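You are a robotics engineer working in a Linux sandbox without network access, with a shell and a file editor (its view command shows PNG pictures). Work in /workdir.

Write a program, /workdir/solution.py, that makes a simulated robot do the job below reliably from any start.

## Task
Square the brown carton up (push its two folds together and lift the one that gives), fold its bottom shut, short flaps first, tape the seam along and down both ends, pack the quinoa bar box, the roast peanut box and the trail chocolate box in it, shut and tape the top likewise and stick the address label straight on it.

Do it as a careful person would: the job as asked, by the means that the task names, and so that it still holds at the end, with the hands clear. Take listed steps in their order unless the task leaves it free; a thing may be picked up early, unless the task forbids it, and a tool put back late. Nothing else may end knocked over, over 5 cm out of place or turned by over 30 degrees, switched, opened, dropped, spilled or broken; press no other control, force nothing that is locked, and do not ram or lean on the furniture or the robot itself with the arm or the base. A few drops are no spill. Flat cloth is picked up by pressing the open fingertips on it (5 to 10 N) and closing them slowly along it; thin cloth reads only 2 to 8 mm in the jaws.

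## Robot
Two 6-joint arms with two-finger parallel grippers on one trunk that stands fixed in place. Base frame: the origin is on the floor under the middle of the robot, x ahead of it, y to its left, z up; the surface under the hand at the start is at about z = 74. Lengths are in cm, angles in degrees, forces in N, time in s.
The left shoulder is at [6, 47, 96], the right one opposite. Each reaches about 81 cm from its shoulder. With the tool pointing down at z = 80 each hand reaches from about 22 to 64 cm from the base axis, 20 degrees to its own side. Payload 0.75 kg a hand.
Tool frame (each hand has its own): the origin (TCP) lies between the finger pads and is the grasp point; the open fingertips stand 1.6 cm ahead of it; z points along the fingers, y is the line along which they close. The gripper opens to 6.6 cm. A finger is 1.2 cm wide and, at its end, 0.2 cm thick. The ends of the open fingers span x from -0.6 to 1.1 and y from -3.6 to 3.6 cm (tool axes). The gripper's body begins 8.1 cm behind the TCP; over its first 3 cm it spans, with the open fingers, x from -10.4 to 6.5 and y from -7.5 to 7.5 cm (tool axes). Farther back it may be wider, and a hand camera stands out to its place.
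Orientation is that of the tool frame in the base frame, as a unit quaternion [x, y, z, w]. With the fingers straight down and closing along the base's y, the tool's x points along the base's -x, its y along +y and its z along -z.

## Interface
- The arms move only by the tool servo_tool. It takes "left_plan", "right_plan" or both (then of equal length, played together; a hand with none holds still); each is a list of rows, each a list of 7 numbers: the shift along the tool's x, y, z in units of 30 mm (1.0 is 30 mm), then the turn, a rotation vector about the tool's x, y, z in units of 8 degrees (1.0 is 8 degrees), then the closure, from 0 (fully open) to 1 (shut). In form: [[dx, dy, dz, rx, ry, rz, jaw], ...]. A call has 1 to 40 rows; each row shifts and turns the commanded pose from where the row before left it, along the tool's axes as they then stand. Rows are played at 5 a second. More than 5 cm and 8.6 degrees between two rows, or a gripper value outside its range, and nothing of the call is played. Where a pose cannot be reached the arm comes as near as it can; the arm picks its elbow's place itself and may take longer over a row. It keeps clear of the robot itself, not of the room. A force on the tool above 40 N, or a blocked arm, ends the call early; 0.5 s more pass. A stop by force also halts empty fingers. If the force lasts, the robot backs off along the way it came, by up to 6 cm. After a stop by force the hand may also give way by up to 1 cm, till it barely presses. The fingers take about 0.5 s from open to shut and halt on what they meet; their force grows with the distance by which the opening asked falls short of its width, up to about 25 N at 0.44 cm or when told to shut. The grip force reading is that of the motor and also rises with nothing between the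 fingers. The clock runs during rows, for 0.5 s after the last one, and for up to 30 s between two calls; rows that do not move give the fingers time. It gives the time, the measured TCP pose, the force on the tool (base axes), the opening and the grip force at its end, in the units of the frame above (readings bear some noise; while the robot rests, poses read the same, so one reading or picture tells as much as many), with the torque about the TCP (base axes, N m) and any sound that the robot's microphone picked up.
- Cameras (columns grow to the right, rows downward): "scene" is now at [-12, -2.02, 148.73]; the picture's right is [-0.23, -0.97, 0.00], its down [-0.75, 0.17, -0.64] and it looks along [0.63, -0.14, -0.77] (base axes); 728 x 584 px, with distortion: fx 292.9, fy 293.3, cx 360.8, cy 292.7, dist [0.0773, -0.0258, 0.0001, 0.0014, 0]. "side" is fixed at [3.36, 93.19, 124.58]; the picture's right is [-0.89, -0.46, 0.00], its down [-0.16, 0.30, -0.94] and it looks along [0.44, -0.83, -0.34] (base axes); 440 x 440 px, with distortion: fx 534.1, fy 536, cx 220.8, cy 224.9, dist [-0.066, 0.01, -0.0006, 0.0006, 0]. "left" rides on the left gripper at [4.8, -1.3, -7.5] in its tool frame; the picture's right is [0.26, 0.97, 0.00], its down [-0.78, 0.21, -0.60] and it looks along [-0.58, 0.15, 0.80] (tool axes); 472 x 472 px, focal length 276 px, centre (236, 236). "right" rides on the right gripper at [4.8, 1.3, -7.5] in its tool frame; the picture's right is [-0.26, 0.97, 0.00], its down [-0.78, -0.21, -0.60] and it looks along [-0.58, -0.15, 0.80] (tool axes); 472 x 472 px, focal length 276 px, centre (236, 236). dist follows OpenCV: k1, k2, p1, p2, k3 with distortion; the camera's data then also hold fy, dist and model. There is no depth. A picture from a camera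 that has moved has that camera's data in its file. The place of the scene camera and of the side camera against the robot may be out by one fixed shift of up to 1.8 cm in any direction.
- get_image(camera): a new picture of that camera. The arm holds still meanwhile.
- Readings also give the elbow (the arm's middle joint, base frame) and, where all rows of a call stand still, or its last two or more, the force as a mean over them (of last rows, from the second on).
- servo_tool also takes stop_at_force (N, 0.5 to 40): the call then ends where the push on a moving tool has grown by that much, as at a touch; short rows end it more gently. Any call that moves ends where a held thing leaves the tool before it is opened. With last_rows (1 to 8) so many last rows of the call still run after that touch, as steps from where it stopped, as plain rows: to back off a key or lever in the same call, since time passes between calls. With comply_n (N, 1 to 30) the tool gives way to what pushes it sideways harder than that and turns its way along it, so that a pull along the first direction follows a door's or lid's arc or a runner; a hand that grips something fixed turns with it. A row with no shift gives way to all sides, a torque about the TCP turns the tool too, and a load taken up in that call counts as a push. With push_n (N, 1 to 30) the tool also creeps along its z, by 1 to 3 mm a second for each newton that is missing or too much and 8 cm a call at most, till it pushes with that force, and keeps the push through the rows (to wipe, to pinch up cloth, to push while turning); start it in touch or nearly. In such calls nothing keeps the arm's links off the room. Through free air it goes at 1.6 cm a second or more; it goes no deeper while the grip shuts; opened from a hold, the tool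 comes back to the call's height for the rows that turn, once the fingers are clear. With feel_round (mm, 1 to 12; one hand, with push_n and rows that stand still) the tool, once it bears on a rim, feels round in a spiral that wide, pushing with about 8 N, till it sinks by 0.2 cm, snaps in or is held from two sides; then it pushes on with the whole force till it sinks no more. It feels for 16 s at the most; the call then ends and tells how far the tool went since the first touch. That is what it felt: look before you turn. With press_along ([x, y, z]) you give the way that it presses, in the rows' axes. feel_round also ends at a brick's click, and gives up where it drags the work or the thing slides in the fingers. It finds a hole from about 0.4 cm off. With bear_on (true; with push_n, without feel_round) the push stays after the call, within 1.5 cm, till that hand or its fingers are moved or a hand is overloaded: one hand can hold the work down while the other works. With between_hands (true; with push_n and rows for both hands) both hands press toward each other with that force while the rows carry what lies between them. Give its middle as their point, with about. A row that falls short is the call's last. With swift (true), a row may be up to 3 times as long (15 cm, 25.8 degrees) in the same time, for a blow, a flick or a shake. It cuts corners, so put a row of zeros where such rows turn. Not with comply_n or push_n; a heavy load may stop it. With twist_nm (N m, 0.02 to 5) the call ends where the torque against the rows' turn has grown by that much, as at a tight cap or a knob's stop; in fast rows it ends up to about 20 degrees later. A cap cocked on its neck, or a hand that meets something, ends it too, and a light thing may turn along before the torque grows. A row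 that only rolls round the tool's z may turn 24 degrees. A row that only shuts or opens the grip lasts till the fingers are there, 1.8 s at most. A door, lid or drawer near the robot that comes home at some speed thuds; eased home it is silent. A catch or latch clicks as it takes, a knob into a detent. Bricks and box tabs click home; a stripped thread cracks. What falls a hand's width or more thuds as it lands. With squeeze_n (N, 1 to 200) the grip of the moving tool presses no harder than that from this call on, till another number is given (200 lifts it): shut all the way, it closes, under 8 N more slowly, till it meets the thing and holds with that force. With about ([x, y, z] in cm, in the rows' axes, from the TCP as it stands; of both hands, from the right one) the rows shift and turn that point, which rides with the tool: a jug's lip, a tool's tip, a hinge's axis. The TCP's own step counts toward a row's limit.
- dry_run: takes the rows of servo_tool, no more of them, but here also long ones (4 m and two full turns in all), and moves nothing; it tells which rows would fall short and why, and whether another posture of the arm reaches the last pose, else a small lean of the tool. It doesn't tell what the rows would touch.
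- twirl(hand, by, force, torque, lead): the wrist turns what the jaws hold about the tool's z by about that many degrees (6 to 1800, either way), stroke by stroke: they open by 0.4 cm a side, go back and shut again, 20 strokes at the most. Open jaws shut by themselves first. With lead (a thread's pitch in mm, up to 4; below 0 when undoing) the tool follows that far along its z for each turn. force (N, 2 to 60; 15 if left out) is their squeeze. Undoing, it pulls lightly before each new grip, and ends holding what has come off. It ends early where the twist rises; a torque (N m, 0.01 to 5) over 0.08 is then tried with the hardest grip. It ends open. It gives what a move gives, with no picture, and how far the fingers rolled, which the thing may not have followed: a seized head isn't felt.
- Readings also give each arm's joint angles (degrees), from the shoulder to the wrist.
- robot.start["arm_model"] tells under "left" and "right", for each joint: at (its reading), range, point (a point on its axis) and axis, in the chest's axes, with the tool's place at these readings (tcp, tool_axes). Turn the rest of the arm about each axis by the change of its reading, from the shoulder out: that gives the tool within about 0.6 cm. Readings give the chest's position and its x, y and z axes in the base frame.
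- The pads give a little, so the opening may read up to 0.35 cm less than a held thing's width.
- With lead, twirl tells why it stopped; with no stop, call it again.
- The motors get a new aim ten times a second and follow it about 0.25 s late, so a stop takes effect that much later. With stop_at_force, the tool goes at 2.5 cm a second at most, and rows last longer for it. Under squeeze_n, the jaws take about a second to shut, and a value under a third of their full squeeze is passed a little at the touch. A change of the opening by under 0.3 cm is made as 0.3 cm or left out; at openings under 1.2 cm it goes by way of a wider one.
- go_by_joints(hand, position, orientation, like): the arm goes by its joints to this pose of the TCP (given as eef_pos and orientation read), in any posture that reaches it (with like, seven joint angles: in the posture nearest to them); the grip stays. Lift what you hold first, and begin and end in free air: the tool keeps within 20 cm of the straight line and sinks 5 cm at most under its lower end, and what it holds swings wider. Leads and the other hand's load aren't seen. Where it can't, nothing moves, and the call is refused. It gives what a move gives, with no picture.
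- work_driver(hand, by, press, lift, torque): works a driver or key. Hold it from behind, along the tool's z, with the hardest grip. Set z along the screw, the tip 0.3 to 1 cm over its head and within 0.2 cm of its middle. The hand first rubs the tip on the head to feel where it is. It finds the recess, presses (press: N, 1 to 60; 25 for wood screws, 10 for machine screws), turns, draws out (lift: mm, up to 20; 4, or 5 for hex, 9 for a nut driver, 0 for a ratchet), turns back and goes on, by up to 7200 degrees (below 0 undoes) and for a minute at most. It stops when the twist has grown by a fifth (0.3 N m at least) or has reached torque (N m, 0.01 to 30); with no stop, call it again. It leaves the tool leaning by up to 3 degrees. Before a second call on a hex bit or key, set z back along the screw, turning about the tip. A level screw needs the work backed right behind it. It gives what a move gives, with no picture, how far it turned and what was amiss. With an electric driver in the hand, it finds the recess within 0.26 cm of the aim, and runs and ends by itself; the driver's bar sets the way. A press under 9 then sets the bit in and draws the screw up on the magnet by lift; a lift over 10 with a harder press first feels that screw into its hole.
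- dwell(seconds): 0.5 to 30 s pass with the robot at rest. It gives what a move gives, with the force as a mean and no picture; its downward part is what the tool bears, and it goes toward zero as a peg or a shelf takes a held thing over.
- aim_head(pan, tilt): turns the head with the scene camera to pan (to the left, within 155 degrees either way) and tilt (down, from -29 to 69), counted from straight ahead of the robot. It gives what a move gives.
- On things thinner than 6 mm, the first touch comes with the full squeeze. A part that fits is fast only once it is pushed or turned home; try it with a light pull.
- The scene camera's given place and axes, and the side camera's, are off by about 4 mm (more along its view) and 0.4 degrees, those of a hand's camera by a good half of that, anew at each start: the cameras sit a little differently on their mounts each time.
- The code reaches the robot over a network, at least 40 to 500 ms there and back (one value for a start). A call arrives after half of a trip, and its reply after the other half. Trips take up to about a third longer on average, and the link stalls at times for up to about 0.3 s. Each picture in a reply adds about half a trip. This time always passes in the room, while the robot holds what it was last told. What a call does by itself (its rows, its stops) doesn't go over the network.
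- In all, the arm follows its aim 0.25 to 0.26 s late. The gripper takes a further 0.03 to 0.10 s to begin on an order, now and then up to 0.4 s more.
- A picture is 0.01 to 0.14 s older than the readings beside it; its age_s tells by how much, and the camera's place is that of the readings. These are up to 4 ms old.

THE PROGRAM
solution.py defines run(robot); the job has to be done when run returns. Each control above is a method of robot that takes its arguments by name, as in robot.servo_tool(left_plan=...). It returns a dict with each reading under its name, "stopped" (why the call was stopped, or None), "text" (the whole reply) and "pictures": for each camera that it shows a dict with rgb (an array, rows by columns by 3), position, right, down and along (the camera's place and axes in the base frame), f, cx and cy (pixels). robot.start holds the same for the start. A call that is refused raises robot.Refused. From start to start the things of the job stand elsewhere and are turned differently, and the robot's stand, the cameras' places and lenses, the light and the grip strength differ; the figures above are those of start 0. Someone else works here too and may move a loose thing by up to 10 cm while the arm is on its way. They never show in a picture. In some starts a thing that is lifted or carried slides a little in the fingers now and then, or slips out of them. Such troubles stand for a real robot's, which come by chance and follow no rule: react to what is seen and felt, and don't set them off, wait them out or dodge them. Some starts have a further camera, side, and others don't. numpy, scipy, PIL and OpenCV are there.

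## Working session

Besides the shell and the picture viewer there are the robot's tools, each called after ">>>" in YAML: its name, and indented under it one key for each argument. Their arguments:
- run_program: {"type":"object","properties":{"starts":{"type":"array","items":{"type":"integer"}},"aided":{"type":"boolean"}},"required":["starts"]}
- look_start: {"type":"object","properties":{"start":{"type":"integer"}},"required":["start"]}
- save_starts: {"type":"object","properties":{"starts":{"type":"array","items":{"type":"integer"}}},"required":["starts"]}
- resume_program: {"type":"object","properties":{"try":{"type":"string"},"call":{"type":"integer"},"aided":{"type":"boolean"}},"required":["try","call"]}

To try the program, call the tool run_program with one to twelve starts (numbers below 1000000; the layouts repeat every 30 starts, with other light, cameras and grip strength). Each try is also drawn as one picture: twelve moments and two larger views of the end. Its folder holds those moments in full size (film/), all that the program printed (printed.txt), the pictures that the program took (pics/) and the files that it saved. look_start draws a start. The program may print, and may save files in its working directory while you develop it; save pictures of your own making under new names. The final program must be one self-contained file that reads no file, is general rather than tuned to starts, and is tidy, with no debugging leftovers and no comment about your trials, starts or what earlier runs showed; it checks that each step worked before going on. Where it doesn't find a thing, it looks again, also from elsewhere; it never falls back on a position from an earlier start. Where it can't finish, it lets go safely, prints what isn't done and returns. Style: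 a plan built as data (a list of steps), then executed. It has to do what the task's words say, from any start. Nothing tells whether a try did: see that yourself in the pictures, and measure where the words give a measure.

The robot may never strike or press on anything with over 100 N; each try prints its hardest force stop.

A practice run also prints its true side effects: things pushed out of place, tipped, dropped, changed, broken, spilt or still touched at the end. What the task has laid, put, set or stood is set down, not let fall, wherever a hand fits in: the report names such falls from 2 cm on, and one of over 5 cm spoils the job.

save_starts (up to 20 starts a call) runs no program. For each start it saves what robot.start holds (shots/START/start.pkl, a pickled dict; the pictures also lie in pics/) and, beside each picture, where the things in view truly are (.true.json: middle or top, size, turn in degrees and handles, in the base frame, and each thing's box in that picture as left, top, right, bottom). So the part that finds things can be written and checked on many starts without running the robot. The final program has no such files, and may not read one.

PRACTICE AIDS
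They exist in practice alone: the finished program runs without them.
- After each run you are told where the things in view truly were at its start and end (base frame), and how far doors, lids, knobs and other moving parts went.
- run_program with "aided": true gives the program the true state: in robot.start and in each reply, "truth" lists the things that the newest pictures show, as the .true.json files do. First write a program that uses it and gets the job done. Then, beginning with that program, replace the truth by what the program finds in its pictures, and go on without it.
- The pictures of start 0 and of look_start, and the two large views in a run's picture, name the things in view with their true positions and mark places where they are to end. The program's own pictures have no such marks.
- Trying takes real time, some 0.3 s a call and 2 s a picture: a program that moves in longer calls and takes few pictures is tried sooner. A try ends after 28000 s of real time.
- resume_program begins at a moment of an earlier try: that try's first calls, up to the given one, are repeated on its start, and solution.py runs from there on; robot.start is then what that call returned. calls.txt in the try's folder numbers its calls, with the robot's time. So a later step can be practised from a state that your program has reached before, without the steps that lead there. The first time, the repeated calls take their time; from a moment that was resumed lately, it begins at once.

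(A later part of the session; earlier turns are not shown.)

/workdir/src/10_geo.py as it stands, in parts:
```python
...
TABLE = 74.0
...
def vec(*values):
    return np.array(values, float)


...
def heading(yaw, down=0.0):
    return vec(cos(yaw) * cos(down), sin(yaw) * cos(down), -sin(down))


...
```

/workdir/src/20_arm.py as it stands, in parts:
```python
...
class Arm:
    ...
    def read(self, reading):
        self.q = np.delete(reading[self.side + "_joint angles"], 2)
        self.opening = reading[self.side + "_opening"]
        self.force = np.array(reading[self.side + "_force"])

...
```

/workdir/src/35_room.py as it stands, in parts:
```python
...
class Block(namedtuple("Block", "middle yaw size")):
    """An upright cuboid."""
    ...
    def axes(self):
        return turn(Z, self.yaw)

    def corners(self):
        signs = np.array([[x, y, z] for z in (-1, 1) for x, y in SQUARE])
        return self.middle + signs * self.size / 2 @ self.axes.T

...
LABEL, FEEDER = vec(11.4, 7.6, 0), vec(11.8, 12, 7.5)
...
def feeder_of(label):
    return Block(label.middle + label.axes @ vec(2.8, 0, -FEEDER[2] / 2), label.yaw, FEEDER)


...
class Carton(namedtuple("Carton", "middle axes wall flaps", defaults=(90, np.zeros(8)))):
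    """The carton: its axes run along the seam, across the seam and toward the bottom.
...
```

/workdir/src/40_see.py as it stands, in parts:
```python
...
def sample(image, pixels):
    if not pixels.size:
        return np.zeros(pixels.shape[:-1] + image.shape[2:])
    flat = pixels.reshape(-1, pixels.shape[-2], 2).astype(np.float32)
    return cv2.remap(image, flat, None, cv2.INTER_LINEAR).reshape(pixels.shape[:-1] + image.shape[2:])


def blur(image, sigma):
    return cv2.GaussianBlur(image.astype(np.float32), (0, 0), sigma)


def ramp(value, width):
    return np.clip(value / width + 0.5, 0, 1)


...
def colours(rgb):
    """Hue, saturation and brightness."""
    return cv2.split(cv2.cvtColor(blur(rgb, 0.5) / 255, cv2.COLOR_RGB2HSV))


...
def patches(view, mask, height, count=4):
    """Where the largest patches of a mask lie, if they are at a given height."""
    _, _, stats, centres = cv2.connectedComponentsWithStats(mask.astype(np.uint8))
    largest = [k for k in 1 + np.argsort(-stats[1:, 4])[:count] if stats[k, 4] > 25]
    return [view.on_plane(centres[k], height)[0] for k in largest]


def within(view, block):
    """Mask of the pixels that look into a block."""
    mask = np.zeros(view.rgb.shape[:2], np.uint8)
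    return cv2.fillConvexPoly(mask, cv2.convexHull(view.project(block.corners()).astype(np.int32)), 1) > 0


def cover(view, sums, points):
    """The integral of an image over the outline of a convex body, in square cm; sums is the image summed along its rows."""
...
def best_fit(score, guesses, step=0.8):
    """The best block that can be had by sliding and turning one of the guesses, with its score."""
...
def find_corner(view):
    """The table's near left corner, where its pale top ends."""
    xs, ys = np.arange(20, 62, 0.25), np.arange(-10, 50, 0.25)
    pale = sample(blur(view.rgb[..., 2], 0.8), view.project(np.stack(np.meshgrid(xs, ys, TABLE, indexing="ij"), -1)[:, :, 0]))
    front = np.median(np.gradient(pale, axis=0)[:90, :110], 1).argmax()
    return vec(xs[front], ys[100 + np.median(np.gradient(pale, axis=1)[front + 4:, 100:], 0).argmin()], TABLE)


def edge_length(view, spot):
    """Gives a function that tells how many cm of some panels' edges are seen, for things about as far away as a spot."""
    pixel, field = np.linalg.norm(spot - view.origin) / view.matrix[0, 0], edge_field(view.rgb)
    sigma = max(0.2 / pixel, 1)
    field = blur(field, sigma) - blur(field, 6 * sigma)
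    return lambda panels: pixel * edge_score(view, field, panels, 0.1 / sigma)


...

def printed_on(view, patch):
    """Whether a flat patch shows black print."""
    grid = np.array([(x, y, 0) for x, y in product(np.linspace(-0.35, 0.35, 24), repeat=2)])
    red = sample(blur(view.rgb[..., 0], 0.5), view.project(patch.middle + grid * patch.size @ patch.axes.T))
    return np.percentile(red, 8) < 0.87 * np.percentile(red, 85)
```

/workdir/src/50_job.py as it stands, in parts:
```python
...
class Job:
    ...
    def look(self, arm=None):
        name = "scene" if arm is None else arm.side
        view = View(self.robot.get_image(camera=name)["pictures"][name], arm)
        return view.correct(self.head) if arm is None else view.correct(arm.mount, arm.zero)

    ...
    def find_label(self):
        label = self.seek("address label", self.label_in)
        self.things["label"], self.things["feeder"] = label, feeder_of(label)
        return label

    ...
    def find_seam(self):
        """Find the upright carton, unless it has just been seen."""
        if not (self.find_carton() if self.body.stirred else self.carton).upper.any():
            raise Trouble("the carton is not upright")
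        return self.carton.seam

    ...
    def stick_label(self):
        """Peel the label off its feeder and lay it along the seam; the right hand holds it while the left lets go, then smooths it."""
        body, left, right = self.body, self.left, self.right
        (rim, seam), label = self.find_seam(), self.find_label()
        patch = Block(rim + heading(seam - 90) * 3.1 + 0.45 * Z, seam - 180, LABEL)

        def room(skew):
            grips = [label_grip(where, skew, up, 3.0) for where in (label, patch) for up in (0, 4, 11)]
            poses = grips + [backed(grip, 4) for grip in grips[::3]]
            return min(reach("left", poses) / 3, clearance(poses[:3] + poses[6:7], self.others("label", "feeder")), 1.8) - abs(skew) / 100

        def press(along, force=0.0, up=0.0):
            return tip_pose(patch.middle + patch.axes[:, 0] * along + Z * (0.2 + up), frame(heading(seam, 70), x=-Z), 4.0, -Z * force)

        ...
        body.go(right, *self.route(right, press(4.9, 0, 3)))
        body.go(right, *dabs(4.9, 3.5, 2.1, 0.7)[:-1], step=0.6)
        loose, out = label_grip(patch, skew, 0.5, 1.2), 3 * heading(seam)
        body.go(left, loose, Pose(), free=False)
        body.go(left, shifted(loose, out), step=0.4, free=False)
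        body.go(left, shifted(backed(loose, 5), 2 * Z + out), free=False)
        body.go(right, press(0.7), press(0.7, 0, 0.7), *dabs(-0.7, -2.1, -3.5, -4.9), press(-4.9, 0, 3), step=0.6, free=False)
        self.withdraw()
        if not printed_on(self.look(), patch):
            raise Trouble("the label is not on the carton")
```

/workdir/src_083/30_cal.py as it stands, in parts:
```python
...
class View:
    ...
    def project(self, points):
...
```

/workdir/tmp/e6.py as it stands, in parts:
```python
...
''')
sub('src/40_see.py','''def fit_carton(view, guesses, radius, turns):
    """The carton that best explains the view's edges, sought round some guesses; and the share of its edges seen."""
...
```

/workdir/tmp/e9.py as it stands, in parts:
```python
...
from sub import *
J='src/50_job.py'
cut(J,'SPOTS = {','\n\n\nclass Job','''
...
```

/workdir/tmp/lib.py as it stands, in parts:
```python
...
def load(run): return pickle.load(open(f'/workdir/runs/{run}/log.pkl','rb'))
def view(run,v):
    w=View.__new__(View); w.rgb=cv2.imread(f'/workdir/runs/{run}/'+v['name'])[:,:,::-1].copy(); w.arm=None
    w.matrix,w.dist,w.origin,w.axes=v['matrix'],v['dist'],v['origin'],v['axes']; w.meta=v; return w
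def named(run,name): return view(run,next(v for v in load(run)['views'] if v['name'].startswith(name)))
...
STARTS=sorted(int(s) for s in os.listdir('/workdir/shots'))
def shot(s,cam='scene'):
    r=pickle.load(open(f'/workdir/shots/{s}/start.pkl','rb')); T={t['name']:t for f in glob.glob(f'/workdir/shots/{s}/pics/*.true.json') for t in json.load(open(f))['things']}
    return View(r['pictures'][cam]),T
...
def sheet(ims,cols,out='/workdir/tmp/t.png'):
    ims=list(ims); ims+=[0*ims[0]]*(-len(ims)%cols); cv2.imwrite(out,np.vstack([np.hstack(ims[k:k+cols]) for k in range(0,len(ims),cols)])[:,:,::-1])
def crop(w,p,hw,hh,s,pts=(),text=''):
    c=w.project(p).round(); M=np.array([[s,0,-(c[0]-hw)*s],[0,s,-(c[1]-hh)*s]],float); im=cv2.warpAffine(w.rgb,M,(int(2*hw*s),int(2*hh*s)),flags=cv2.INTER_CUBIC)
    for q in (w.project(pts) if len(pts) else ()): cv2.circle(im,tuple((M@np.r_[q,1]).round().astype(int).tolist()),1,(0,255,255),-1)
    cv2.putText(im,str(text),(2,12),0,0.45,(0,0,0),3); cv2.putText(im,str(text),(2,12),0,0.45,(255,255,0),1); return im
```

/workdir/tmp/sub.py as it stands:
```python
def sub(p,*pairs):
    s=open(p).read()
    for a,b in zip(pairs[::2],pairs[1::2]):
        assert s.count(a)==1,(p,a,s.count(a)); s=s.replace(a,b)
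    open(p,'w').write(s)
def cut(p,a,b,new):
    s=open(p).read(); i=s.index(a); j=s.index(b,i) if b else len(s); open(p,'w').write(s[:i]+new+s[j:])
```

```bash
cd /workdir && cat src/60_tape.py; cat src/dev_pre.py src/dev_post.py; cat tmp/lib.py; cat tmp/mk.py; cat tmp/brief.sh
```

```text
class TapeRun:
    """One run of the tape gun: up the far wall, along the seam and down the near wall."""

    def __init__(self, job):
        self.job, self.body, self.arm = job, job.body, job.right
        self.trim = 0.0     # sideways correction that has proved to lay tape

    def roll(self, along, up, lean, facing=0, force=0.0):
        """The hand's pose with the roller on a spot of the seam's line and the gun leaning toward its way."""
        rim, yaw = self.job.carton.seam
        way, side = heading(yaw), heading(yaw + 90)
        normal, ahead = Z * cos(facing) + way * sin(facing), -Z * cos(lean) - way * sin(lean)
        axes = np.column_stack([ahead, np.cross(side, ahead), side]) @ self.job.gun_hold.T
        roller = rim + way * along + side * self.trim + Z * (CARD + up) + normal * ROLLER_RADIUS
        return Pose(roller - axes @ self.arm.lever, axes, 0.0, -normal * force)

    def go(self, *spots, step=0.5):
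        self.body.go(self.arm, *[self.roll(*spot) for spot in spots], step=step, swing=4, free=False)

    def steer(self, *spots):
        self.body.insist({self.arm: [self.roll(*spot) for spot in spots]}, normal=Z, step=0.5, swing=4)

    def gauge(self, least=5.5, bare=False):
        """See how the gun sits in the hand and where the carton stands; tells whether the gun showed clearly.

        Unless the gun is bare, the tape that trails from the roller hides all but its sideways shift.
        """
        job, arm, hand, view = self.job, self.arm, self.arm.pose, self.job.look()
        axes = hand.axes @ job.gun_hold
        middle, axes, clarity = fit_held_gun(view, hand.p + hand.axes @ arm.lever - axes @ ROLLER, axes)
        if clarity > least:
            shift = (middle + axes @ ROLLER - hand.p - hand.axes @ arm.lever) @ axes * vec(bare, bare, 1)
            job.gun_hold = hand.axes.T @ axes if bare else job.gun_hold @ turn(Y, -np.degrees(shift[2] / (ROLLER - GUN_GRIP)[0]))
            arm.lever = arm.lever + job.gun_hold @ shift
        job.glance(view)
        return clarity > 3

    def tries(self, rips=1):
        """Counts the tries of a stroke, the later ones a little to either side, till the tape has been heard to unroll."""
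        trim, self.body.sounds = self.trim, ""
        for again, self.trim in enumerate([trim] + sorted((0, -0.9, 0.9), key=lambda other: abs(other - trim))):
            yield again
            if self.body.sounds.count("rip") >= rips:
                return
        self.trim = trim

    def on_wall(self, out, lean, start, stop, least):
        """Roll over an end wall with no more force than it takes, since that force pries the grip open."""
        def spot(up, force=0.0):
            return END * out, up, lean, 90 * out, force

        self.go(spot(start))
        for force in range(least, 14, 2):
            self.go(spot(start, force))
            if "rip" in self.body.sounds:
                self.body.sounds = "rip"        # the stroke has to unroll tape too, however many presses did
                break
        self.go(spot(start, force + 1), spot(stop, force + 1), spot(stop), step=0.3)

    @staticmethod
    def on_top(along, up=0.0, force=0.0):
        return along, up, np.interp(along, [-10, -3, 4, 9, 11], [0, 8, 20, 36, 42]), 0, force

    def touch_down(self, along):
        self.steer(*[self.on_top(along, 0.8)] * 2)
        self.gauge()
        self.steer(*[self.on_top(along, 0.8)] * 2)
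        self.go(self.on_top(along), self.on_top(along, 0, 12))
        self.press_on(along)

    def press_on(self, along):
        """Roll on along the top; how deep the hand sinks there tells where the roller truly is."""
        self.steer(self.on_top(along, 0, 12))
        if along < 9:
            self.arm.lever = self.arm.lever + self.arm.pose.axes[2] * np.clip(self.arm.lag[2] - 0.5, -0.3, 0.5)

    def along_top(self, *stations):
        for start, stop in zip(stations, stations[1:]):
            for again in self.tries():
                if again:
                    self.go(self.on_top(stop), self.on_top(stop, 0.8))
                    self.touch_down(max(start - 1, -10.2))
                self.press_on(stop + 0.5 * (again > 0 and stop < 9))

    def far_half(self):
        for lean in range(-25, 0, 4):
            above = (-END - 2.5, 3, lean + 10, -90)
            if inverse("right", *self.roll(*above)[:2])[2] > STRAIGHT - 5:
                break
        self.body.go(self.arm, *self.arm.through(inverse("right", *self.roll(*above)[:2])))
        for again in self.tries(2):
            self.go(above, step=1.0)
            if not self.gauge(bare="rip" not in self.body.sounds):
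                raise Trouble("the tape gun has shifted in the hand")
            self.go(above, (-END - 2, -4.2, lean, -90), step=1.5)
            self.on_wall(-1, lean, -4.2, -0.5, 10 if again else 9)
        self.go((-END - 0.5, 1.8, lean / 2, -90))
        self.touch_down(-10.2)
        self.along_top(-10.2, -7.6, -5.2, -2.8)

    def near_half(self):
        self.gauge()
        self.along_top(-2.8, -0.3, 2.3, 4.9, 7.5, 10.1)
        self.trim += 0.5        # the tape's pull draws the soft waist aside
        self.go((END - 0.5, 0, 44, 0, 4), (END + 1.2, 0, 50))
        self.steer(*[(END + 0.8, 0, 56, 90)] * 2)
        for again in self.tries(2):
            self.go((END + 0.5, -1.9, 62, 90))
            self.body.relax()
            if again:
                self.gauge(1.5)
            self.on_wall(1, 62, -1.9, -5.7, 9 if again else 7)
        self.cut()
        self.go((END + 3, -4, 36, 90), (END + 3, 6, 25, 90), (0, 8, 10), step=1.5)

    def cut(self):
        """Tip the gun till its blade meets the wall and the tape is heard to part."""
        self.body.sounds = ""
        for force in (5, 8, 11):
            self.go((END, -4.4, 50, 90), (END + 0.4, -4, 34, 90, force), (END + 0.4, -4, 36, 90))
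            if "snap" in self.body.sounds:
                break

# ---------------------------------------------------------------- DEV
import sys, pickle, base64, traceback, zlib
np.set_printoptions(precision=1, suppress=True, linewidth=170)
class Proxy:
    def __init__(s, r, n=0):
        s.r, s.n, s.start, s.Refused, s.T, s.log, s.views, s.snaps, s.fresh, s.step = r, n, r.start, r.Refused, {}, [], [], {}, {}, ''
        s.note(r.start)
    def note(s, r):
        s.fresh = {t['name'].replace('brown carton ', ''): t for t in r.get('truth', [])}; s.T.update(s.fresh)
    def __getattr__(s, k):
        def f(**kw):
            s.n += 1; r = getattr(s.r, k)(**kw); s.note(r)
            if k != 'get_image':
                s.log.append(dict(n=s.n, k=k, aim={a.side: a.aim for a in s.arms}, goal={a.side: tuple(a.goal) for a in s.arms}, r={a: b for a, b in r.items() if a not in ('pictures', 'truth')}))
                x = [l for l in r.get('text', '').split('\n') if l and not l.startswith(('left', 'right', 'chest', 'head', 'time', 'stop', 'truth'))]
                x = [l for l in x if not l.startswith('heard')]
                if x: print('   #%d' % s.n, ' '.join(x)[:200])
            return r
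        return f
    def save(s): pickle.dump(dict(log=s.log, views=s.views, snaps=s.snaps), open('log.pkl', 'wb'))

_look = Job.look
def look(s, arm=None, tag=''):
    v = _look(s, arm); r = s.robot; name = '%03d%s%s.png' % (r.n, 's' if arm is None else arm.side[0], tag)
    cv2.imwrite(name, v.rgb[:, :, ::-1])
    r.views.append(dict(name=name, step=r.step, origin=v.origin, axes=v.axes, matrix=v.matrix, dist=v.dist, truth=r.fresh, side=arm and arm.side, lever=s.right.lever,
                        q={a.side: a.q + a.zero for a in s.body.arms}, gap={a.side: a.opening for a in s.body.arms}, world=plain(s.__dict__)))
    return v
Job.look = look
def plain(d):
    f = lambda v: (type(v).__name__, *map(f, v)) if hasattr(v, '_fields') else {k: f(x) for k, x in v.items()} if isinstance(v, dict) else [f(x) for x in v] if isinstance(v, list) else v.copy() if isinstance(v, np.ndarray) else v
    return {k: f(v) for k, v in d.items() if k not in ('robot', 'body', 'left', 'right', 'put_back')}
def unplain(d):
    f = lambda v: globals()[v[0]](*map(f, v[1:])) if isinstance(v, tuple) and v and isinstance(v[0], str) and v[0][0].isupper() else {k: f(x) for k, x in v.items()} if isinstance(v, dict) else [f(x) for x in v] if isinstance(v, list) else v
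    return {k: f(v) for k, v in d.items()}
def snap(s, name):
    r = s.robot; r.snaps[name] = dict(n=r.n, job=plain(s.__dict__), arms=[plain(a.__dict__) for a in s.body.arms], T=dict(r.T), reading=r.log[-1]['r'] if r.log else SNAP and SNAP['reading'])
NOTES = open('notes.txt', 'w')
def say(*a): print('#%d' % JOB.robot.n, *a, file=NOTES, flush=True)
def arms(s): return ' '.join('%s lag%s F%s' % (a.side[0].upper(), a.lag, a.force.round()) for a in s.body.arms)
def truth(s):
    F = s.robot.fresh; c = F.get('brown carton')
    return '' if not c else ' '.join(map(str, ['T', c['centre'], c['yaw'], c['tilt'], *['%s%s=%.0f' % (k[0], k.split()[1][0], v['now']) for k, v in F.items() if 'now' in v and abs(v['now']) > 2.5 and k != 'back wall']]))
def hook(cls, name, after=None, before=None):
    old = globals()[name] if cls is None else getattr(cls, name)
    def new(*a, **k):
        if before: before(*a, **k)
        r = old(*a, **k)
        if after: after(r, *a)
        return r
    new.__name__ = name
    globals().__setitem__(name, new) if cls is None else setattr(cls, name, new)
def roller(job):
    rim, yaw = job.carton.seam; a = job.right; P = a.pose; o = 'roller %s' % ((P.p + P.axes @ a.lever - rim - Z * CARD) @ turn(Z, yaw)); g = job.robot.fresh.get('red tape gun')
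    if g:
        m = vec(*g['centre']); d = m - g['handles'][0]; w = unit(np.cross(d, -P.axes[:, 1])); u = turn(w, -10.55) @ unit(d)
        o += ' true %s' % ((m + 14.15 * u - 5.05 * np.cross(w, u) - rim - Z * CARD) @ turn(Z, yaw))
    return o
HEARD = [0]
def rolled(_, run, *spots):
    if PICS > 1: JOB.look(None, 'roll')
    S = [e['r'].get('heard') for e in JOB.robot.log]; say('  ', tuple(round(float(x), 1) for x in spots[-1]), run.trim or '', roller(JOB), run.arm.force.round(), run.arm.opening, ' '.join(x for x in S[HEARD[0]:] if x)); HEARD[0] = len(S)
PICS = 0
hook(None, 'fit_carton', lambda r, *a: say('carton', r[0].middle, 'yaw %.0f wall %.0f q %.2f' % (r[0].block().yaw, r[0].wall, r[1]), r[0].flaps[r[0].upper].round(), truth(JOB)))
hook(None, 'fit_held_gun', lambda r, v, m, A: say('   gauge', (r[0] + r[1] @ ROLLER - m - A @ ROLLER) @ A, 'q %.0f' % r[2]))
hook(None, 'taped', lambda r, *a: say('taped', r.astype(int)))
hook(None, 'solve_errors', lambda r, *a: say('cal', r[1:]))
hook(TapeRun, 'go', rolled); hook(TapeRun, 'steer', rolled)
hook(Body, 'wait', None, lambda *a: (PICS and JOB.look(None, 'hold'), say('  hold', arms(JOB), truth(JOB))))
_init = Trouble.__init__
def tinit(s, m): _init(s, m); say('TROUBLE', m, [(f.name, f.line[:60]) for f in traceback.extract_stack()[-5:-2]], arms(JOB)); print('#%d' % JOB.robot.n, JOB.robot.step, 'TROUBLE', m[:150]); 'FAKE' in globals() or JOB.look(None, 'trouble')
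Trouble.__init__ = tinit
def steps(job, first=0, last=99):
    for k, (what, actions) in list(enumerate(plan()))[first:last + 1]:
        snap(job, str(k)); job.robot.step = '%d %s' % (k, actions[-1][0].__name__); say('--', k, what)
        t = carry_out(job, actions)
        if t is not None: print('GAVE UP', what, t); return False
    return True
def run(robot):
    global JOB
    if SNAP: robot.start = {**SNAP['reading'], **robot.start}
    r = Proxy(robot, SNAP['n'] if SNAP else 0); JOB = job = Job(r); r.arms = job.body.arms
    if SNAP:
        job.__dict__.update(unplain(SNAP['job'])); r.T = {**SNAP['T'], **r.T}
        for a, d in zip(job.body.arms, SNAP['arms']): a.__dict__.update(unplain(d))
    try:
        dev(job)
    except Exception:
        tb = traceback.extract_tb(sys.exc_info()[2]); print('>> #%d' % r.n, repr(sys.exc_info()[1]), [(f.name, f.lineno) for f in tb[3:]], tb[-1].line[:150])
    snap(job, 'end'); r.save(); print('end at call', r.n, r.step)
import pickle,glob,sys,os,numpy as np,cv2
np.set_printoptions(precision=1,suppress=True,linewidth=200)
exec(''.join(open(f).read() for f in sorted(glob.glob('/workdir/src/[0-8]*.py'))))
def load(run): return pickle.load(open(f'/workdir/runs/{run}/log.pkl','rb'))
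def view(run,v):
    w=View.__new__(View); w.rgb=cv2.imread(f'/workdir/runs/{run}/'+v['name'])[:,:,::-1].copy(); w.arm=None
    w.matrix,w.dist,w.origin,w.axes=v['matrix'],v['dist'],v['origin'],v['axes']; w.meta=v; return w
def named(run,name): return view(run,next(v for v in load(run)['views'] if v['name'].startswith(name)))
import json
STARTS=sorted(int(s) for s in os.listdir('/workdir/shots'))
def shot(s,cam='scene'):
    r=pickle.load(open(f'/workdir/shots/{s}/start.pkl','rb')); T={t['name']:t for f in glob.glob(f'/workdir/shots/{s}/pics/*.true.json') for t in json.load(open(f))['things']}
    return View(r['pictures'][cam]),T
def blk(t): return Block(vec(*t['centre']),t['yaw'],vec(*t['size']))
def sheet(ims,cols,out='/workdir/tmp/t.png'):
    ims=list(ims); ims+=[0*ims[0]]*(-len(ims)%cols); cv2.imwrite(out,np.vstack([np.hstack(ims[k:k+cols]) for k in range(0,len(ims),cols)])[:,:,::-1])
def crop(w,p,hw,hh,s,pts=(),text=''):
    c=w.project(p).round(); M=np.array([[s,0,-(c[0]-hw)*s],[0,s,-(c[1]-hh)*s]],float); im=cv2.warpAffine(w.rgb,M,(int(2*hw*s),int(2*hh*s)),flags=cv2.INTER_CUBIC)
    for q in (w.project(pts) if len(pts) else ()): cv2.circle(im,tuple((M@np.r_[q,1]).round().astype(int).tolist()),1,(0,255,255),-1)
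    cv2.putText(im,str(text),(2,12),0,0.45,(0,0,0),3); cv2.putText(im,str(text),(2,12),0,0.45,(255,255,0),1); return im
# mk.py exp [run snapshot]: development build -> solution.py, then the kinematic check
import sys,pickle,glob,base64,zlib,subprocess
src=''.join(open(f).read() for f in sorted(glob.glob('src/[0-8]*.py')))+open('src/dev_pre.py').read()
if len(sys.argv)>3:
    S=pickle.load(open(f'runs/{sys.argv[2]}/log.pkl','rb'))['snaps'][sys.argv[3]]; print('resume',sys.argv[2],'call',S['n'])
    src+=f'SNAP=pickle.loads(zlib.decompress(base64.b64decode({base64.b64encode(zlib.compress(pickle.dumps(S)))!r})))\n'
    src+=f'FROM={sys.argv[-1]!r}\n'
else: src+='SNAP=None\n'
open('solution.py','w').write(src+open('src/dev_post.py').read()+open(f'exp/{sys.argv[1]}.py').read())
# brief.sh RUN: notes without repeated carton sightings
awk '{k=$2=="carton"?"c":"o"; if (k=="c" && p=="c" && substr($1,2)-n<2) {n=substr($1,2); next} if ($2!="--") {p=k; n=substr($1,2)} print}' runs/$1/notes.txt | grep -v "carton.*90. 90. 90. 90" | sed -e 's/  */ /g' | cut -c1-${2:-150}
```

```bash
cd /workdir && ls runs | tail -30; for r in runs/07[4-9]* runs/08*; do if grep -q "26 stick" $r/notes.txt 2>/dev/null; then echo $r; grep -A12 "26 stick" $r/notes.txt | cut -c1-160; fi; done; cat exp/diag.py
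```

```text
059_start0
060_start0
061_start0
062_start0
063_start0
064_start0
065_start0
066_start0
067_start0
069_start0
070_start0
071_start0
072_start0
073_start3
074_start3
075_start3
076_start1
077_start1
078_start1
079_start5
080_start6
081_start6
082_start12
083_start13
084_start13
085_start13
086_start13
087_start13
088_start14
088_start15
runs/087_start13
#724 -- 26 stick the address label on
#725 carton [ 41.7 -12.1  79.4] yaw -39 wall 92 q 0.56 [90. 90. 90. 90.] T [46.8, -5.8, 79.2] -39.0 90
runs/088_start14
#507 -- 26 stick the address label on
#508 carton [ 42.4 -11.8  79.4] yaw -43 wall 92 q 0.58 [90. 90. 90. 90.] 
runs/088_start15
#510 -- 26 stick the address label on
#511 carton [ 41.8 -11.7  79.4] yaw -40 wall 91 q 0.65 [90. 90. 90. 90.] 
#533 TROUBLE the label is not on the carton [('dev', 'steps(job, int(FROM) if SNAP else 0)'), ('steps', 't = carry_out(job, actions)'), ('carry_out', 'action(jo
#540 carton [ 41.7 -11.8  79.4] yaw -40 wall 91 q 0.66 [90. 90. 90. 90.] 
#541 TROUBLE the left arm cannot reach that far [('carry_out', 'action(job, *arguments)'), ('stick_label', 'body.go(left, *self.route(left, backed(label_grip(la
#548 carton [ 41.7 -11.8  79.4] yaw -40 wall 91 q 0.66 [90. 90. 90. 90.] 
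#549 TROUBLE the left arm cannot reach that far [('carry_out', 'action(job, *arguments)'), ('stick_label', 'body.go(left, *self.route(left, backed(label_grip(la
#556 carton [ 41.7 -11.8  79.4] yaw -40 wall 91 q 0.66 [90. 90. 90. 90.] 
#557 TROUBLE the left arm cannot reach that far [('carry_out', 'action(job, *arguments)'), ('stick_label', 'body.go(left, *self.route(left, backed(label_grip(la
PICS = 1
def dev(job):
    steps(job, int(FROM) if SNAP else 0)
```

```bash
cd /workdir && cat > tmp/lab1.py <<'E'
exec(open('/workdir/tmp/lib.py').read())
import glob
for run in sorted(os.listdir('/workdir/runs')):
    try: L=load(run)
    except Exception as e: continue
    vs=[v for v in L.get('views',[]) if isinstance(v,dict) and 'label' in str(v.get('step',''))] if isinstance(L,dict) else []
    if vs: print(run,[v['name'] for v in vs])
E
python3 tmp/lab1.py
```

```text
056_start3 ['547sin.png', '548rin.png', '550sshut.png', '551rshut.png', '553speel3.png', '554rpeel3.png', '556speel6.png', '557rpeel6.png', '559speel10.png', '560rpeel10.png', '562speel14.png', '563rpeel14.png']
057_start3 ['545s.png', '546s.png', '550sin.png', '551rin.png', '553sshut.png', '554rshut.png', '556speeled.png', '557rpeeled.png', '558s.png', '561sover.png', '562rover.png', '564stouch.png', '565rtouch.png', '567slaid.png', '568rlaid.png', '572spressed.png', '573rpressed.png', '575sopen.png', '576ropen.png', '578sout.png', '579rout.png', '582swiped.png', '583rwiped.png', '586sdone.png', '587rdone.png', '588s.png', '590rend.png', '592rend.png']
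066_start0 ['551s.png', '552s.png', '554llabel.png', '559sshut.png', '561speeled.png', '562s.png', '564sover.png', '567slaid.png', '571spressed.png', '575sout.png', '579sdone.png']
071_start0 ['585s.png', '586s.png', '592s.png', '605s.png']
076_start1 ['824s.png', '825s.png', '831s.png', '843s.png']
087_start13 ['725s.png', '726s.png', '732s.png', '744s.png']
088_start14 ['508s.png', '509s.png', '517s.png', '530s.png']
088_start15 ['511s.png', '512s.png', '520s.png', '533s.png', '534strouble.png', '540s.png', '541s.png', '542strouble.png', '548s.png', '549s.png', '550strouble.png', '556s.png', '557s.png', '558strouble.png']
```

```bash
cd /workdir && cat > tmp/lab2.py <<'E'
exec(open('/workdir/tmp/lib.py').read())
S=[('057_start3','545s','588s'),('066_start0','551s','579s'),('071_start0','585s','605s'),('076_start1','824s','843s'),('087_start13','725s','744s'),('088_start14','508s','530s'),('088_start15','511s','533s')]
ims=[]
for run,a,b in S:
    for n in (a,b):
        v=named(run,n); c=named(run,b).meta['world']['carton']; c=Carton(*c[1:]); rim,seam=c.seam
        patch=Block(rim+heading(seam-90)*3.1+0.45*Z,seam-180,LABEL)
        ims.append(crop(v,rim,50,40,3,patch.corners(),run[:3]+' '+n))
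        h,s,br=colours(v.rgb)
        o=[]
        for across in (-6,-4.8,-3.5,3.5,4.8,6):
            pts=rim+0.4*Z+heading(seam-90)*across+np.linspace(-4,4,17)[:,None]*heading(seam)
            o.append('%.2f/%.2f'%(np.median(sample(s,v.project(pts))),np.median(sample(br,v.project(pts)))))
        print(run,n,*o)
sheet(ims,4)
E
python3 tmp/lab2.py
```

```text
057_start3 545s 0.17/1.00 0.17/1.00 0.17/1.00 0.21/1.00 0.21/1.00 0.21/1.00
057_start3 588s 0.15/1.00 0.15/1.00 0.15/1.00 0.01/1.00 0.02/1.00 0.05/1.00
066_start0 551s 0.44/0.80 0.43/0.81 0.43/0.81 0.34/0.19 0.54/0.28 0.52/0.41
066_start0 579s 0.43/0.81 0.42/0.82 0.41/0.83 0.46/0.45 0.39/0.71 0.38/0.82
071_start0 585s 0.32/0.96 0.31/0.97 0.31/0.97 0.33/0.96 0.34/0.94 0.35/0.94
071_start0 605s 0.33/0.96 0.32/0.97 0.31/0.97 0.01/1.00 0.01/1.00 0.02/1.00
076_start1 824s 0.25/0.91 0.24/0.91 0.24/0.91 0.26/0.90 0.27/0.89 0.28/0.88
076_start1 843s 0.25/0.90 0.25/0.91 0.24/0.91 0.04/1.00 0.04/1.00 0.03/1.00
087_start13 725s 0.39/0.88 0.38/0.88 0.38/0.89 0.36/0.91 0.36/0.91 0.36/0.91
087_start13 744s 0.38/0.88 0.38/0.88 0.37/0.89 0.01/0.99 0.01/0.99 0.01/0.99
088_start14 508s 0.31/0.96 0.31/0.96 0.30/0.97 0.28/0.98 0.29/0.98 0.29/0.98
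088_start14 530s 0.31/0.95 0.31/0.96 0.30/0.96 0.00/1.00 0.00/1.00 0.00/1.00
088_start15 511s 0.34/1.00 0.34/1.00 0.32/1.00 0.28/1.00 0.29/1.00 0.28/1.00
088_start15 533s 0.34/1.00 0.34/1.00 0.32/1.00 0.00/1.00 0.00/1.00 0.00/1.00
```

View /workdir/tmp/t.png

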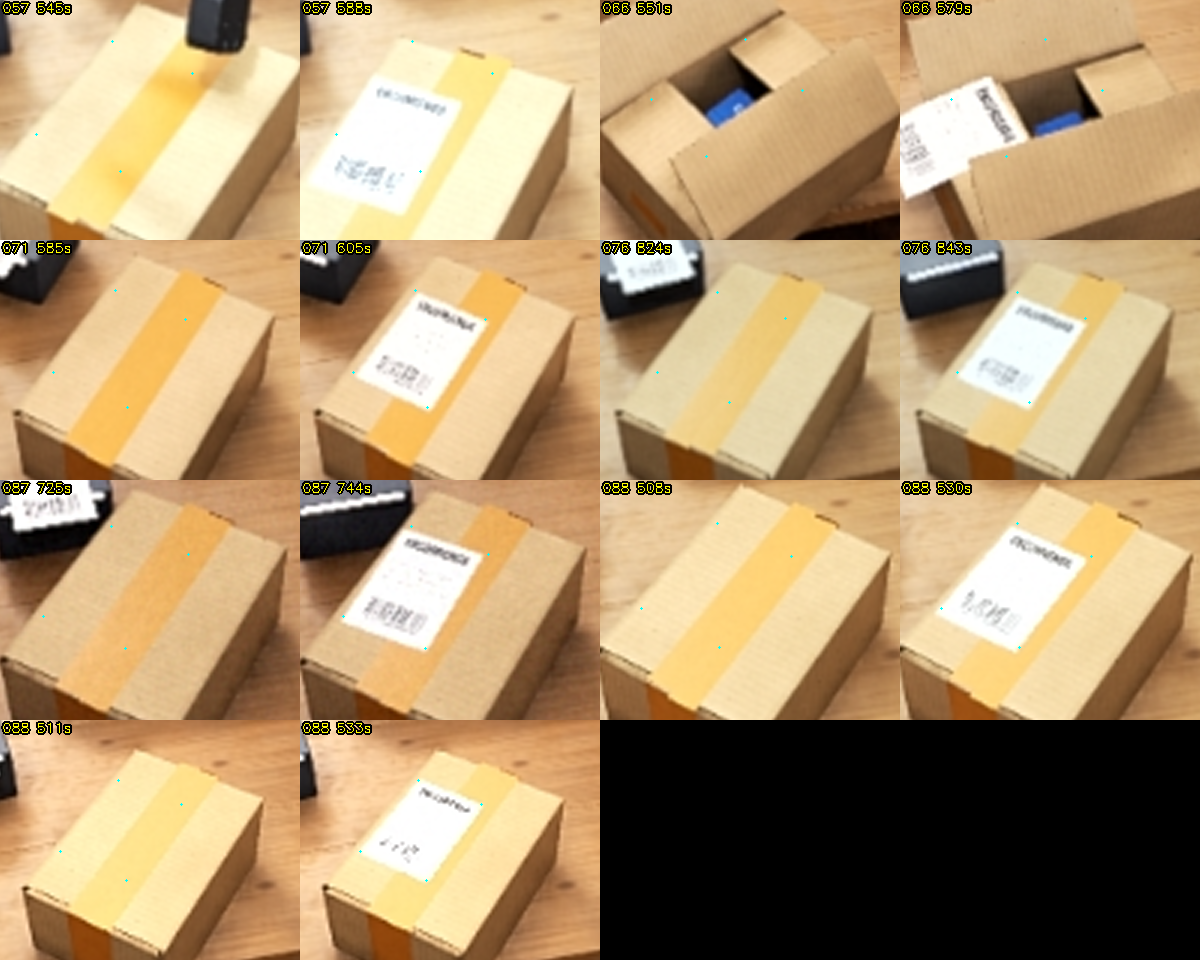

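```bash
cd /workdir && cat tmp/sub.py; cat > tmp/lab3.py <<'E'
exec(open('/workdir/tmp/lib.py').read())
def fit_label2(view, region):
    _, saturation, brightness = colours(view.rgb)
    white, dark = ramp(0.2 - saturation, 0.06) * ramp(brightness - 0.65, 0.1), ramp(0.55 - brightness, 0.1)
    spots = patches(view, (blur(white, 2) > 0.5) & region, TABLE + FEEDER[2], 6)
    if not spots:
        return None
    whites, darks, edges = np.cumsum(white - 0.5, 1), np.cumsum(dark, 1), edge_length(view, spots[0])
    def parts(label):
        corners = label.corners()
        border = cover(view, darks, feeder_of(label).corners()) - cover(view, darks, corners)
        return cover(view, whites, corners) , border / 8 , 2 * edges(corners[None, 4:])
    best, label = best_fit(lambda l: sum(parts(l)), [Block(spot - back * heading(yaw), yaw, LABEL) for spot, back, yaw in product(spots, (0, 2), range(-60, 61, 10))])
    return round(best), np.array(parts(label)), label.middle, round(label.yaw)
def reg(v,corner): return within(v, Block(corner + vec(26, -30, FEEDER[2]), 0, vec(30, 36, 0)))
S=[('057_start3','545s','558s','588s'),('066_start0','551s','562s','579s'),('071_start0','585s','592s','605s'),('076_start1','824s','831s','843s'),('087_start13','725s','732s','744s'),('088_start14','508s','517s','530s'),('088_start15','511s','520s','533s','540s','541s')]
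for run,*ns in S:
    for n in ns:
        v=named(run,n); print(run,n,fit_label2(v,reg(v,v.meta['world']['corner'])))
for s in STARTS:
    v,T=shot(s); c=find_corner(v); r=fit_label2(v,reg(v,c)); t=[x for k,x in T.items() if 'label' in k and 'feeder' not in k]
    print(s,r, r and (r[2]-c)[:2], t and (t[0]['centre'],t[0]['yaw']))
E
python3 tmp/lab3.py
```

```text
def sub(p,*pairs):
    s=open(p).read()
    for a,b in zip(pairs[::2],pairs[1::2]):
        assert s.count(a)==1,(p,a,s.count(a)); s=s.replace(a,b)
    open(p,'w').write(s)
def cut(p,a,b,new):
    s=open(p).read(); i=s.index(a); j=s.index(b,i) if b else len(s); open(p,'w').write(s[:i]+new+s[j:])
057_start3 545s (57, array([30.1,  6.3, 20.5]), array([63.1,  4.1, 81.5]), 6)
057_start3 558s (33, array([ 4.1,  8.2, 20.9]), array([65.4,  2. , 81.5]), 6)
057_start3 588s (51, array([23.8,  5. , 22.7]), array([65.5,  2.2, 81.5]), 6)
066_start0 551s (62, array([30.3,  8.6, 23. ]), array([60.3, -2.5, 81.5]), -35)
066_start0 562s (29, array([15.8,  0.7, 12.9]), array([ 68.8, -17.6,  81.5]), 2)
066_start0 579s (71, array([34.2,  2.6, 33.9]), array([ 34.9, -10.3,  81.5]), -73)
071_start0 585s (62, array([30.3,  8.6, 22.9]), array([60.3, -2.6, 81.5]), -35)
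071_start0 592s (28, array([15.8,  0.8, 11.2]), array([ 68.7, -17.6,  81.5]), 0)
071_start0 605s (58, array([33.6,  0. , 24.4]), array([ 41.5, -12.5,  81.5]), -41)
076_start1 824s (57, array([29.7,  7. , 20.5]), array([60.2, -4.4, 81.5]), 9)
076_start1 831s (32, array([19.2,  2.2, 10.7]), array([ 71.9, -17.5,  81.5]), 7)
076_start1 843s (61, array([33.6,  0.4, 27.3]), array([ 44. , -10.1,  81.5]), -40)
087_start13 725s (60, array([28.8,  8.8, 22.6]), array([60.9, -5.7, 81.5]), 1)
087_start13 732s (31, array([14.7,  3.9, 12.8]), array([ 72.3, -16.9,  81.5]), 4)
087_start13 744s (57, array([31.3,  1.5, 24.3]), array([46.1, -9.6, 81.5]), -36)
088_start14 508s (62, array([30.7,  7. , 23.9]), array([61.1,  7.9, 81.5]), 0)
088_start14 517s (27, array([ 6.6,  6.3, 14.3]), array([70.3, -8.9, 81.5]), 90)
088_start14 530s (57, array([32.6,  0. , 24.2]), array([46.8, -9.3, 81.5]), -42)
088_start15 511s (56, array([29.9,  6.8, 19.7]), array([62.5,  7.2, 81.5]), 7)
088_start15 520s (30, array([15.8,  1.6, 12.4]), array([71.8, -7.1, 81.5]), 8)
088_start15 533s (60, array([32.3,  0. , 27.6]), array([46.4, -9.6, 81.5]), -40)
088_start15 540s (60, array([32.3,  0. , 27.6]), array([46.4, -9.6, 81.5]), -40)
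088_start15 541s (60, array([32.2,  0. , 27.6]), array([46.4, -9.6, 81.5]), -40)
0 (63, array([30.4,  8.9, 23.6]), array([59.1, -3.3, 81.5]), -34) [ 32.6 -28. ] ([59.8, -2.3, 81.5], -124.0)
1 (21, array([-2.1, 12.8, 10.4]), array([68.8, 10.5, 81.5]), -37) [ 37.1 -14.7] ([60.7, -4.8, 81.5], -82.0)
2 (2, array([-14.3,  12.7,   3.4]), array([61.9,  4.2, 81.5]), -68) [ 28.1 -29.8] ([63.0, 5.8, 81.5], -72.0)
3 (47, array([26.1,  0. , 20.6]), array([ 69.5, -10.7,  81.5]), 92) [ 35.7 -47.2] ([62.7, 4.5, 81.5], -84.0)
4 (36, array([22.5,  5.9,  8.2]), array([67.5,  2.8, 81.5]), -4) [ 33.5 -32.4] ([62.7, 5.5, 81.5], -95.0)
5 (71, array([33.5,  7.5, 29.6]), array([57. , -6. , 81.5]), 5) [ 29.  -32.2] ([56.0, -6.2, 81.5], -85.0)
6 (36, array([23.4,  0.4, 12.6]), array([ 66.9, -16.1,  81.5]), 2) [ 39.4 -41.8] ([59.4, -0.7, 81.5], -120.0)
7 (58, array([26.4, 10.6, 20.9]), array([65.3,  8.9, 81.5]), -37) [ 33.3 -27.1] ([65.1, 8.6, 81.5], -127.0)
8 (8, array([ 5.9,  3.3, -0.8]), array([71.2, -6. , 81.5]), 24) [ 39.5 -41.3] ([64.2, 8.9, 81.5], -109.0)
9 (70, array([31.5,  8.7, 29.9]), array([57.4, -3.4, 81.5]), -16) [ 28.7 -29.4] ([56.2, -3.9, 81.5], -106.0)
10 (45, array([19.3,  9.1, 16.9]), array([62.4,  3.3, 81.5]), 17) [ 30.7 -30.7] ([63.2, 4.7, 81.5], -74.0)
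11 (43, array([22.3,  8.4, 12.8]), array([61.4,  4.6, 81.5]), -9) [ 29.2 -32.4] ([61.7, 5.7, 81.5], -101.0)
30 (69, array([30.3, 10.8, 28.2]), array([60.9, -3.7, 81.5]), -35) [ 32.7 -27.9] ([59.8, -2.3, 81.5], -124.0)
31 (67, array([28.5, 10.7, 27.5]), array([61.2, -5.8, 81.5]), 9) [ 28.  -30.3] ([60.7, -4.8, 81.5], -82.0)
32 (63, array([30.2, 10.1, 22.7]), array([64. ,  7. , 81.5]), 18) [ 31.  -30.3] ([63.0, 5.8, 81.5], -72.0)
33 (59, array([29.4,  9. , 20.1]), array([62.5,  3.6, 81.5]), 5) [ 30.3 -31.2] ([62.7, 4.5, 81.5], -84.0)
34 (22, array([ 6.6,  2.2, 13.6]), array([71.7, -8.5, 81.5]), 3) [ 38.5 -43. ] ([62.7, 5.5, 81.5], -95.0)
35 (59, array([28.9,  9.3, 20.4]), array([56.4, -6.9, 81.5]), 4) [ 28.6 -31.9] ([56.0, -6.2, 81.5], -85.0)
36 (34, array([19.3,  1. , 13.6]), array([ 67.2, -17.3,  81.5]), 2) [ 39.4 -41.3] ([59.4, -0.7, 81.5], -120.0)
37 (28, array([ 1.6, 13.6, 12.6]), array([65.4,  8.9, 81.5]), -38) [ 32.9 -27.3] ([65.1, 8.6, 81.5], -127.0)
38 (46, array([26.2,  8.5, 11.3]), array([67.4,  8.5, 81.5]), 73) [ 35.9 -28.5] ([64.2, 8.9, 81.5], -109.0)
39 (23, array([-1. , 10.3, 13.3]), array([58.3, -1.7, 81.5]), -15) [ 29.8 -27.4] ([56.2, -3.9, 81.5], -106.0)
40 (34, array([19.6,  7. ,  7. ]), array([66.1,  2.8, 81.5]), 19) [ 33.8 -32.9] ([63.2, 4.7, 81.5], -74.0)
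41 (54, array([24. , 11.7, 18.1]), array([63.7,  5.8, 81.5]), -11) [ 29.4 -30.2] ([61.7, 5.7, 81.5], -101.0)
60 (71, array([32.2, 11.7, 27.5]), array([58.7, -2.1, 81.5]), -34) [ 32.4 -27.6] ([59.8, -2.3, 81.5], -124.0)
61 (58, array([29.4,  8.6, 20.1]), array([62.5, -5.9, 81.5]), 9) [ 28.8 -30.4] ([60.7, -4.8, 81.5], -82.0)
62 (59, array([28.8,  7.4, 22.7]), array([63.1,  5.9, 81.5]), 19) [ 30.6 -30.1] ([63.0, 5.8, 81.5], -72.0)
63 (29, array([11.3,  8.3,  9.9]), array([62.8,  5.2, 81.5]), 6) [ 31.  -31.3] ([62.7, 4.5, 81.5], -84.0)
64 (60, array([29. ,  8.1, 23.3]), array([62. ,  6.6, 81.5]), -5) [ 30.5 -29.9] ([62.7, 5.5, 81.5], -95.0)
65 (42, array([20.7,  7.3, 14.2]), array([57. , -7.1, 81.5]), 0) [ 29.  -34.1] ([56.0, -6.2, 81.5], -85.0)
66 (31, array([19.5,  1.7,  9.5]), array([ 66.3, -15.3,  81.5]), 7) [ 39.6 -41.8] ([59.4, -0.7, 81.5], -120.0)
67 (31, array([ 6.8, 11.9, 12.2]), array([68.4,  6.8, 81.5]), 55) [ 36.4 -30.2] ([65.1, 8.6, 81.5], -127.0)
```

```bash
cd /workdir && cp -r src src_088 && cat > tmp/e.py <<'E'
exec(open('tmp/sub.py').read())
cut('src/40_see.py','def printed_on',None,'''def paler(view, patch, other):
    """Whether one flat patch has much less colour than another."""
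    grid, saturation = np.array([(x, y, 0) for x, y in product(np.linspace(-0.3, 0.3, 12), repeat=2)]), colours(view.rgb)[1]
    here, there = (sample(saturation, view.project(p.middle + grid * p.size @ p.axes.T)) for p in (patch, other))
    return np.percentile(here, 70) < 0.6 * np.percentile(there, 30)
''')
sub('src/50_job.py','''        (rim, seam), label = self.find_seam(), self.find_label()
        patch = Block(rim + heading(seam - 90) * 3.1 + 0.45 * Z, seam - 180, LABEL)
''','''        rim, seam = self.find_seam()
        patch, bare = (Block(rim + heading(seam - 90) * across + 0.45 * Z, seam - 180, LABEL) for across in (3.1, -4.5))
        if self.attempt and paler(self.look(), patch, bare):
            return
        label = self.find_label()
''','if not printed_on(self.look(), patch):','if not paler(self.look(), patch, bare):')
E
python3 tmp/e.py && cat > tmp/lab4.py <<'E'
exec(open('/workdir/tmp/lib.py').read())
S=[('057_start3','545s','588s'),('066_start0','551s','579s'),('071_start0','585s','605s'),('076_start1','824s','843s'),('087_start13','725s','744s'),('088_start14','508s','530s'),('088_start15','511s','533s')]
for run,a,b in S:
    for n in (a,b):
        view_=named(run,n); c=named(run,b).meta['world']['carton']; c=Carton(*c[1:]); rim,seam=c.seam
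        patch, bare = (Block(rim + heading(seam - 90) * across + 0.45 * Z, seam - 180, LABEL) for across in (3.1, -4.5))
        grid, saturation = np.array([(x, y, 0) for x, y in product(np.linspace(-0.3, 0.3, 12), repeat=2)]), colours(view_.rgb)[1]
        here, there = (sample(saturation, view_.project(p.middle + grid * p.size @ p.axes.T)) for p in (patch, bare))
        print(run,n,paler(view_,patch,bare),'%.3f %.3f'%(np.percentile(here,70),np.percentile(there,30)))
E
python3 tmp/lab4.py; sh tmp/fall.sh 2>&1 | tail -20
```

```text
057_start3 545s False 0.364 0.164
057_start3 588s False 0.121 0.149
066_start0 551s False 0.557 0.427
066_start0 579s False 0.488 0.410
071_start0 585s False 0.579 0.314
071_start0 605s True 0.018 0.318
076_start1 824s False 0.409 0.244
076_start1 843s True 0.041 0.246
087_start13 725s False 0.484 0.378
087_start13 744s True 0.012 0.378
088_start14 508s False 0.473 0.305
088_start14 530s True 0.003 0.307
088_start15 511s False 0.403 0.325
088_start15 533s True 0.002 0.329
end at call 605 26 stick_label 
[27.  25.5 74. ] (array([ 36.5, -14.5,  79.4]), 138, (array([ 56.2, -69.1,  76.9]), np.float64(-6.0)), '  ') 'steps', ''), ('carry_out', ''), ('stick_label', '')] L lag[0. 0. 0.] F[ 0.  1. -0.] R lag[0. 0. 0.] F[-0.  0. -0.]
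6: GAVE UP stick the address label on the label is not on the carton
end at call 608 26 stick_label 
[27.  25.5 74. ] (array([ 36.5, -14.5,  79.4]), 138, (array([ 57. , -66. ,  76.9]), np.float64(0.0)), '  ') 'steps', ''), ('carry_out', ''), ('stick_label', '')] L lag[0. 0. 0.] F[-1.  0.  1.] R lag[0. 0. 0.] F[ 0. -0.  1.]
7: GAVE UP stick the address label on the label is not on the carton
end at call 601 26 stick_label 
[32.5 35.5 74. ] (array([ 42. , -12. ,  79.4]), 138, (array([ 57. , -66. ,  76.9]), np.float64(0.0)), '  ') 'steps', ''), ('carry_out', ''), ('stick_label', '')] L lag[0. 0. 0.] F[ 1.  0. -0.] R lag[0. 0. 0.] F[-0. -1.  0.]
8: GAVE UP stick the address label on the label is not on the carton
end at call 595 26 stick_label 
[32.5 35.5 74. ] (array([ 42. , -12. ,  79.4]), 138, (array([ 57. , -66. ,  76.9]), np.float64(0.0)), '  ') 'steps', ''), ('carry_out', ''), ('stick_label', '')] L lag[0. 0. 0.] F[-0. -0. -0.] R lag[0. 0. 0.] F[-1. -0.  0.]
9: GAVE UP stick the address label on the label is not on the carton
end at call 602 26 stick_label 
[27.  25.5 74. ] (array([ 36.5, -14.5,  79.4]), 138, (array([ 49.2, -62.9,  76.9]), np.float64(3.0)), '  ') 'steps', ''), ('carry_out', ''), ('stick_label', '')] L lag[0. 0. 0.] F[-0. -0. -0.] R lag[0. 0. 0.] F[ 0.  0. -0.]
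10: GAVE UP stick the address label on the label is not on the carton
end at call 609 26 stick_label 
[32.5 35.5 74. ] (array([ 42. , -12. ,  79.4]), 138, (array([ 57. , -66. ,  76.9]), np.float64(0.0)), '  ') 'steps', ''), ('carry_out', ''), ('stick_label', '')] L lag[0. 0. 0.] F[ 0.  0. -0.] R lag[0. 0. 0.] F[0. 1. 0.]
11: GAVE UP stick the address label on the label is not on the carton
end at call 595 26 stick_label 
[32.5 35.5 74. ] (array([ 42. , -12. ,  79.4]), 138, (array([ 55.4, -56.6,  76.9]), np.float64(6.0)), '  ') 'steps', ''), ('carry_out', ''), ('stick_label', '')] L lag[0. 0. 0.] F[0. 1. 1.] R lag[0. 0. 0.] F[ 0. -0. -0.]
```

```bash
cd /workdir && sed -i 's/return np.percentile(here, 70) < 0.6 \* np.percentile(there, 30)/return np.median(here) < 0.6 * np.median(there)/' src/40_see.py && python3 tmp/lab4.py | awk '{print $1,$2,$3}' | paste -sd' '; grep -rn "printed_on" tmp/*.py tmp/*.sh | cut -c1-200; cat tmp/fall.sh tmp/mc.sh
```

```text
057_start3 545s False 057_start3 588s True 066_start0 551s False 066_start0 579s False 071_start0 585s False 071_start0 605s True 076_start1 824s False 076_start1 843s True 087_start13 725s False 087_start13 744s True 088_start14 508s False 088_start14 530s True 088_start15 511s False 088_start15 533s True
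tmp/e.py:2:cut('src/40_see.py','def printed_on',None,'''def paler(view, patch, other):
tmp/e.py:15:''','if not printed_on(self.look(), patch):','if not paler(self.look(), patch, bare):')
tmp/fake.py:46:fit_box = lambda v, n, r: W[n]; W['g'] = _blk(T['red tape gun']); fit_gun = lambda *a: W['g']; hook(Job, 'withdraw', lambda *a: 'lay_gun_ready' in [f.name for f in traceback.extract_sta
export OMP_NUM_THREADS=1; for s in ${@:-0 1 2 3 4 5 6 7 8 9 10 11}; do echo $s; done | xargs -P2 -I{} sh -c 'echo "{}: $(python3 tmp/fake.py {} 2>&1 | cut -c1-400 | tail -4)"'
export OMP_NUM_THREADS=1; seq $1 $2 | xargs -P2 -I{} sh -c 'echo "{}: $(SEED={} python3 tmp/fake.py 1 2>&1 | cut -c1-400 | grep -v "^end at call.*26 stick_label $" | tail -5)"' | grep -v ": $"
```

```bash
cd /workdir && sed -i 's/printed_on/paler/' tmp/fake.py && sh tmp/fall.sh 0 1 2>&1 | tail -6; python3 tmp/mk.py diag; python3 -c "import ast;ast.parse(open('solution.py').read())"
```

```text
0: end at call 516 26 stick_label 
1: end at call 520 26 stick_label 
```

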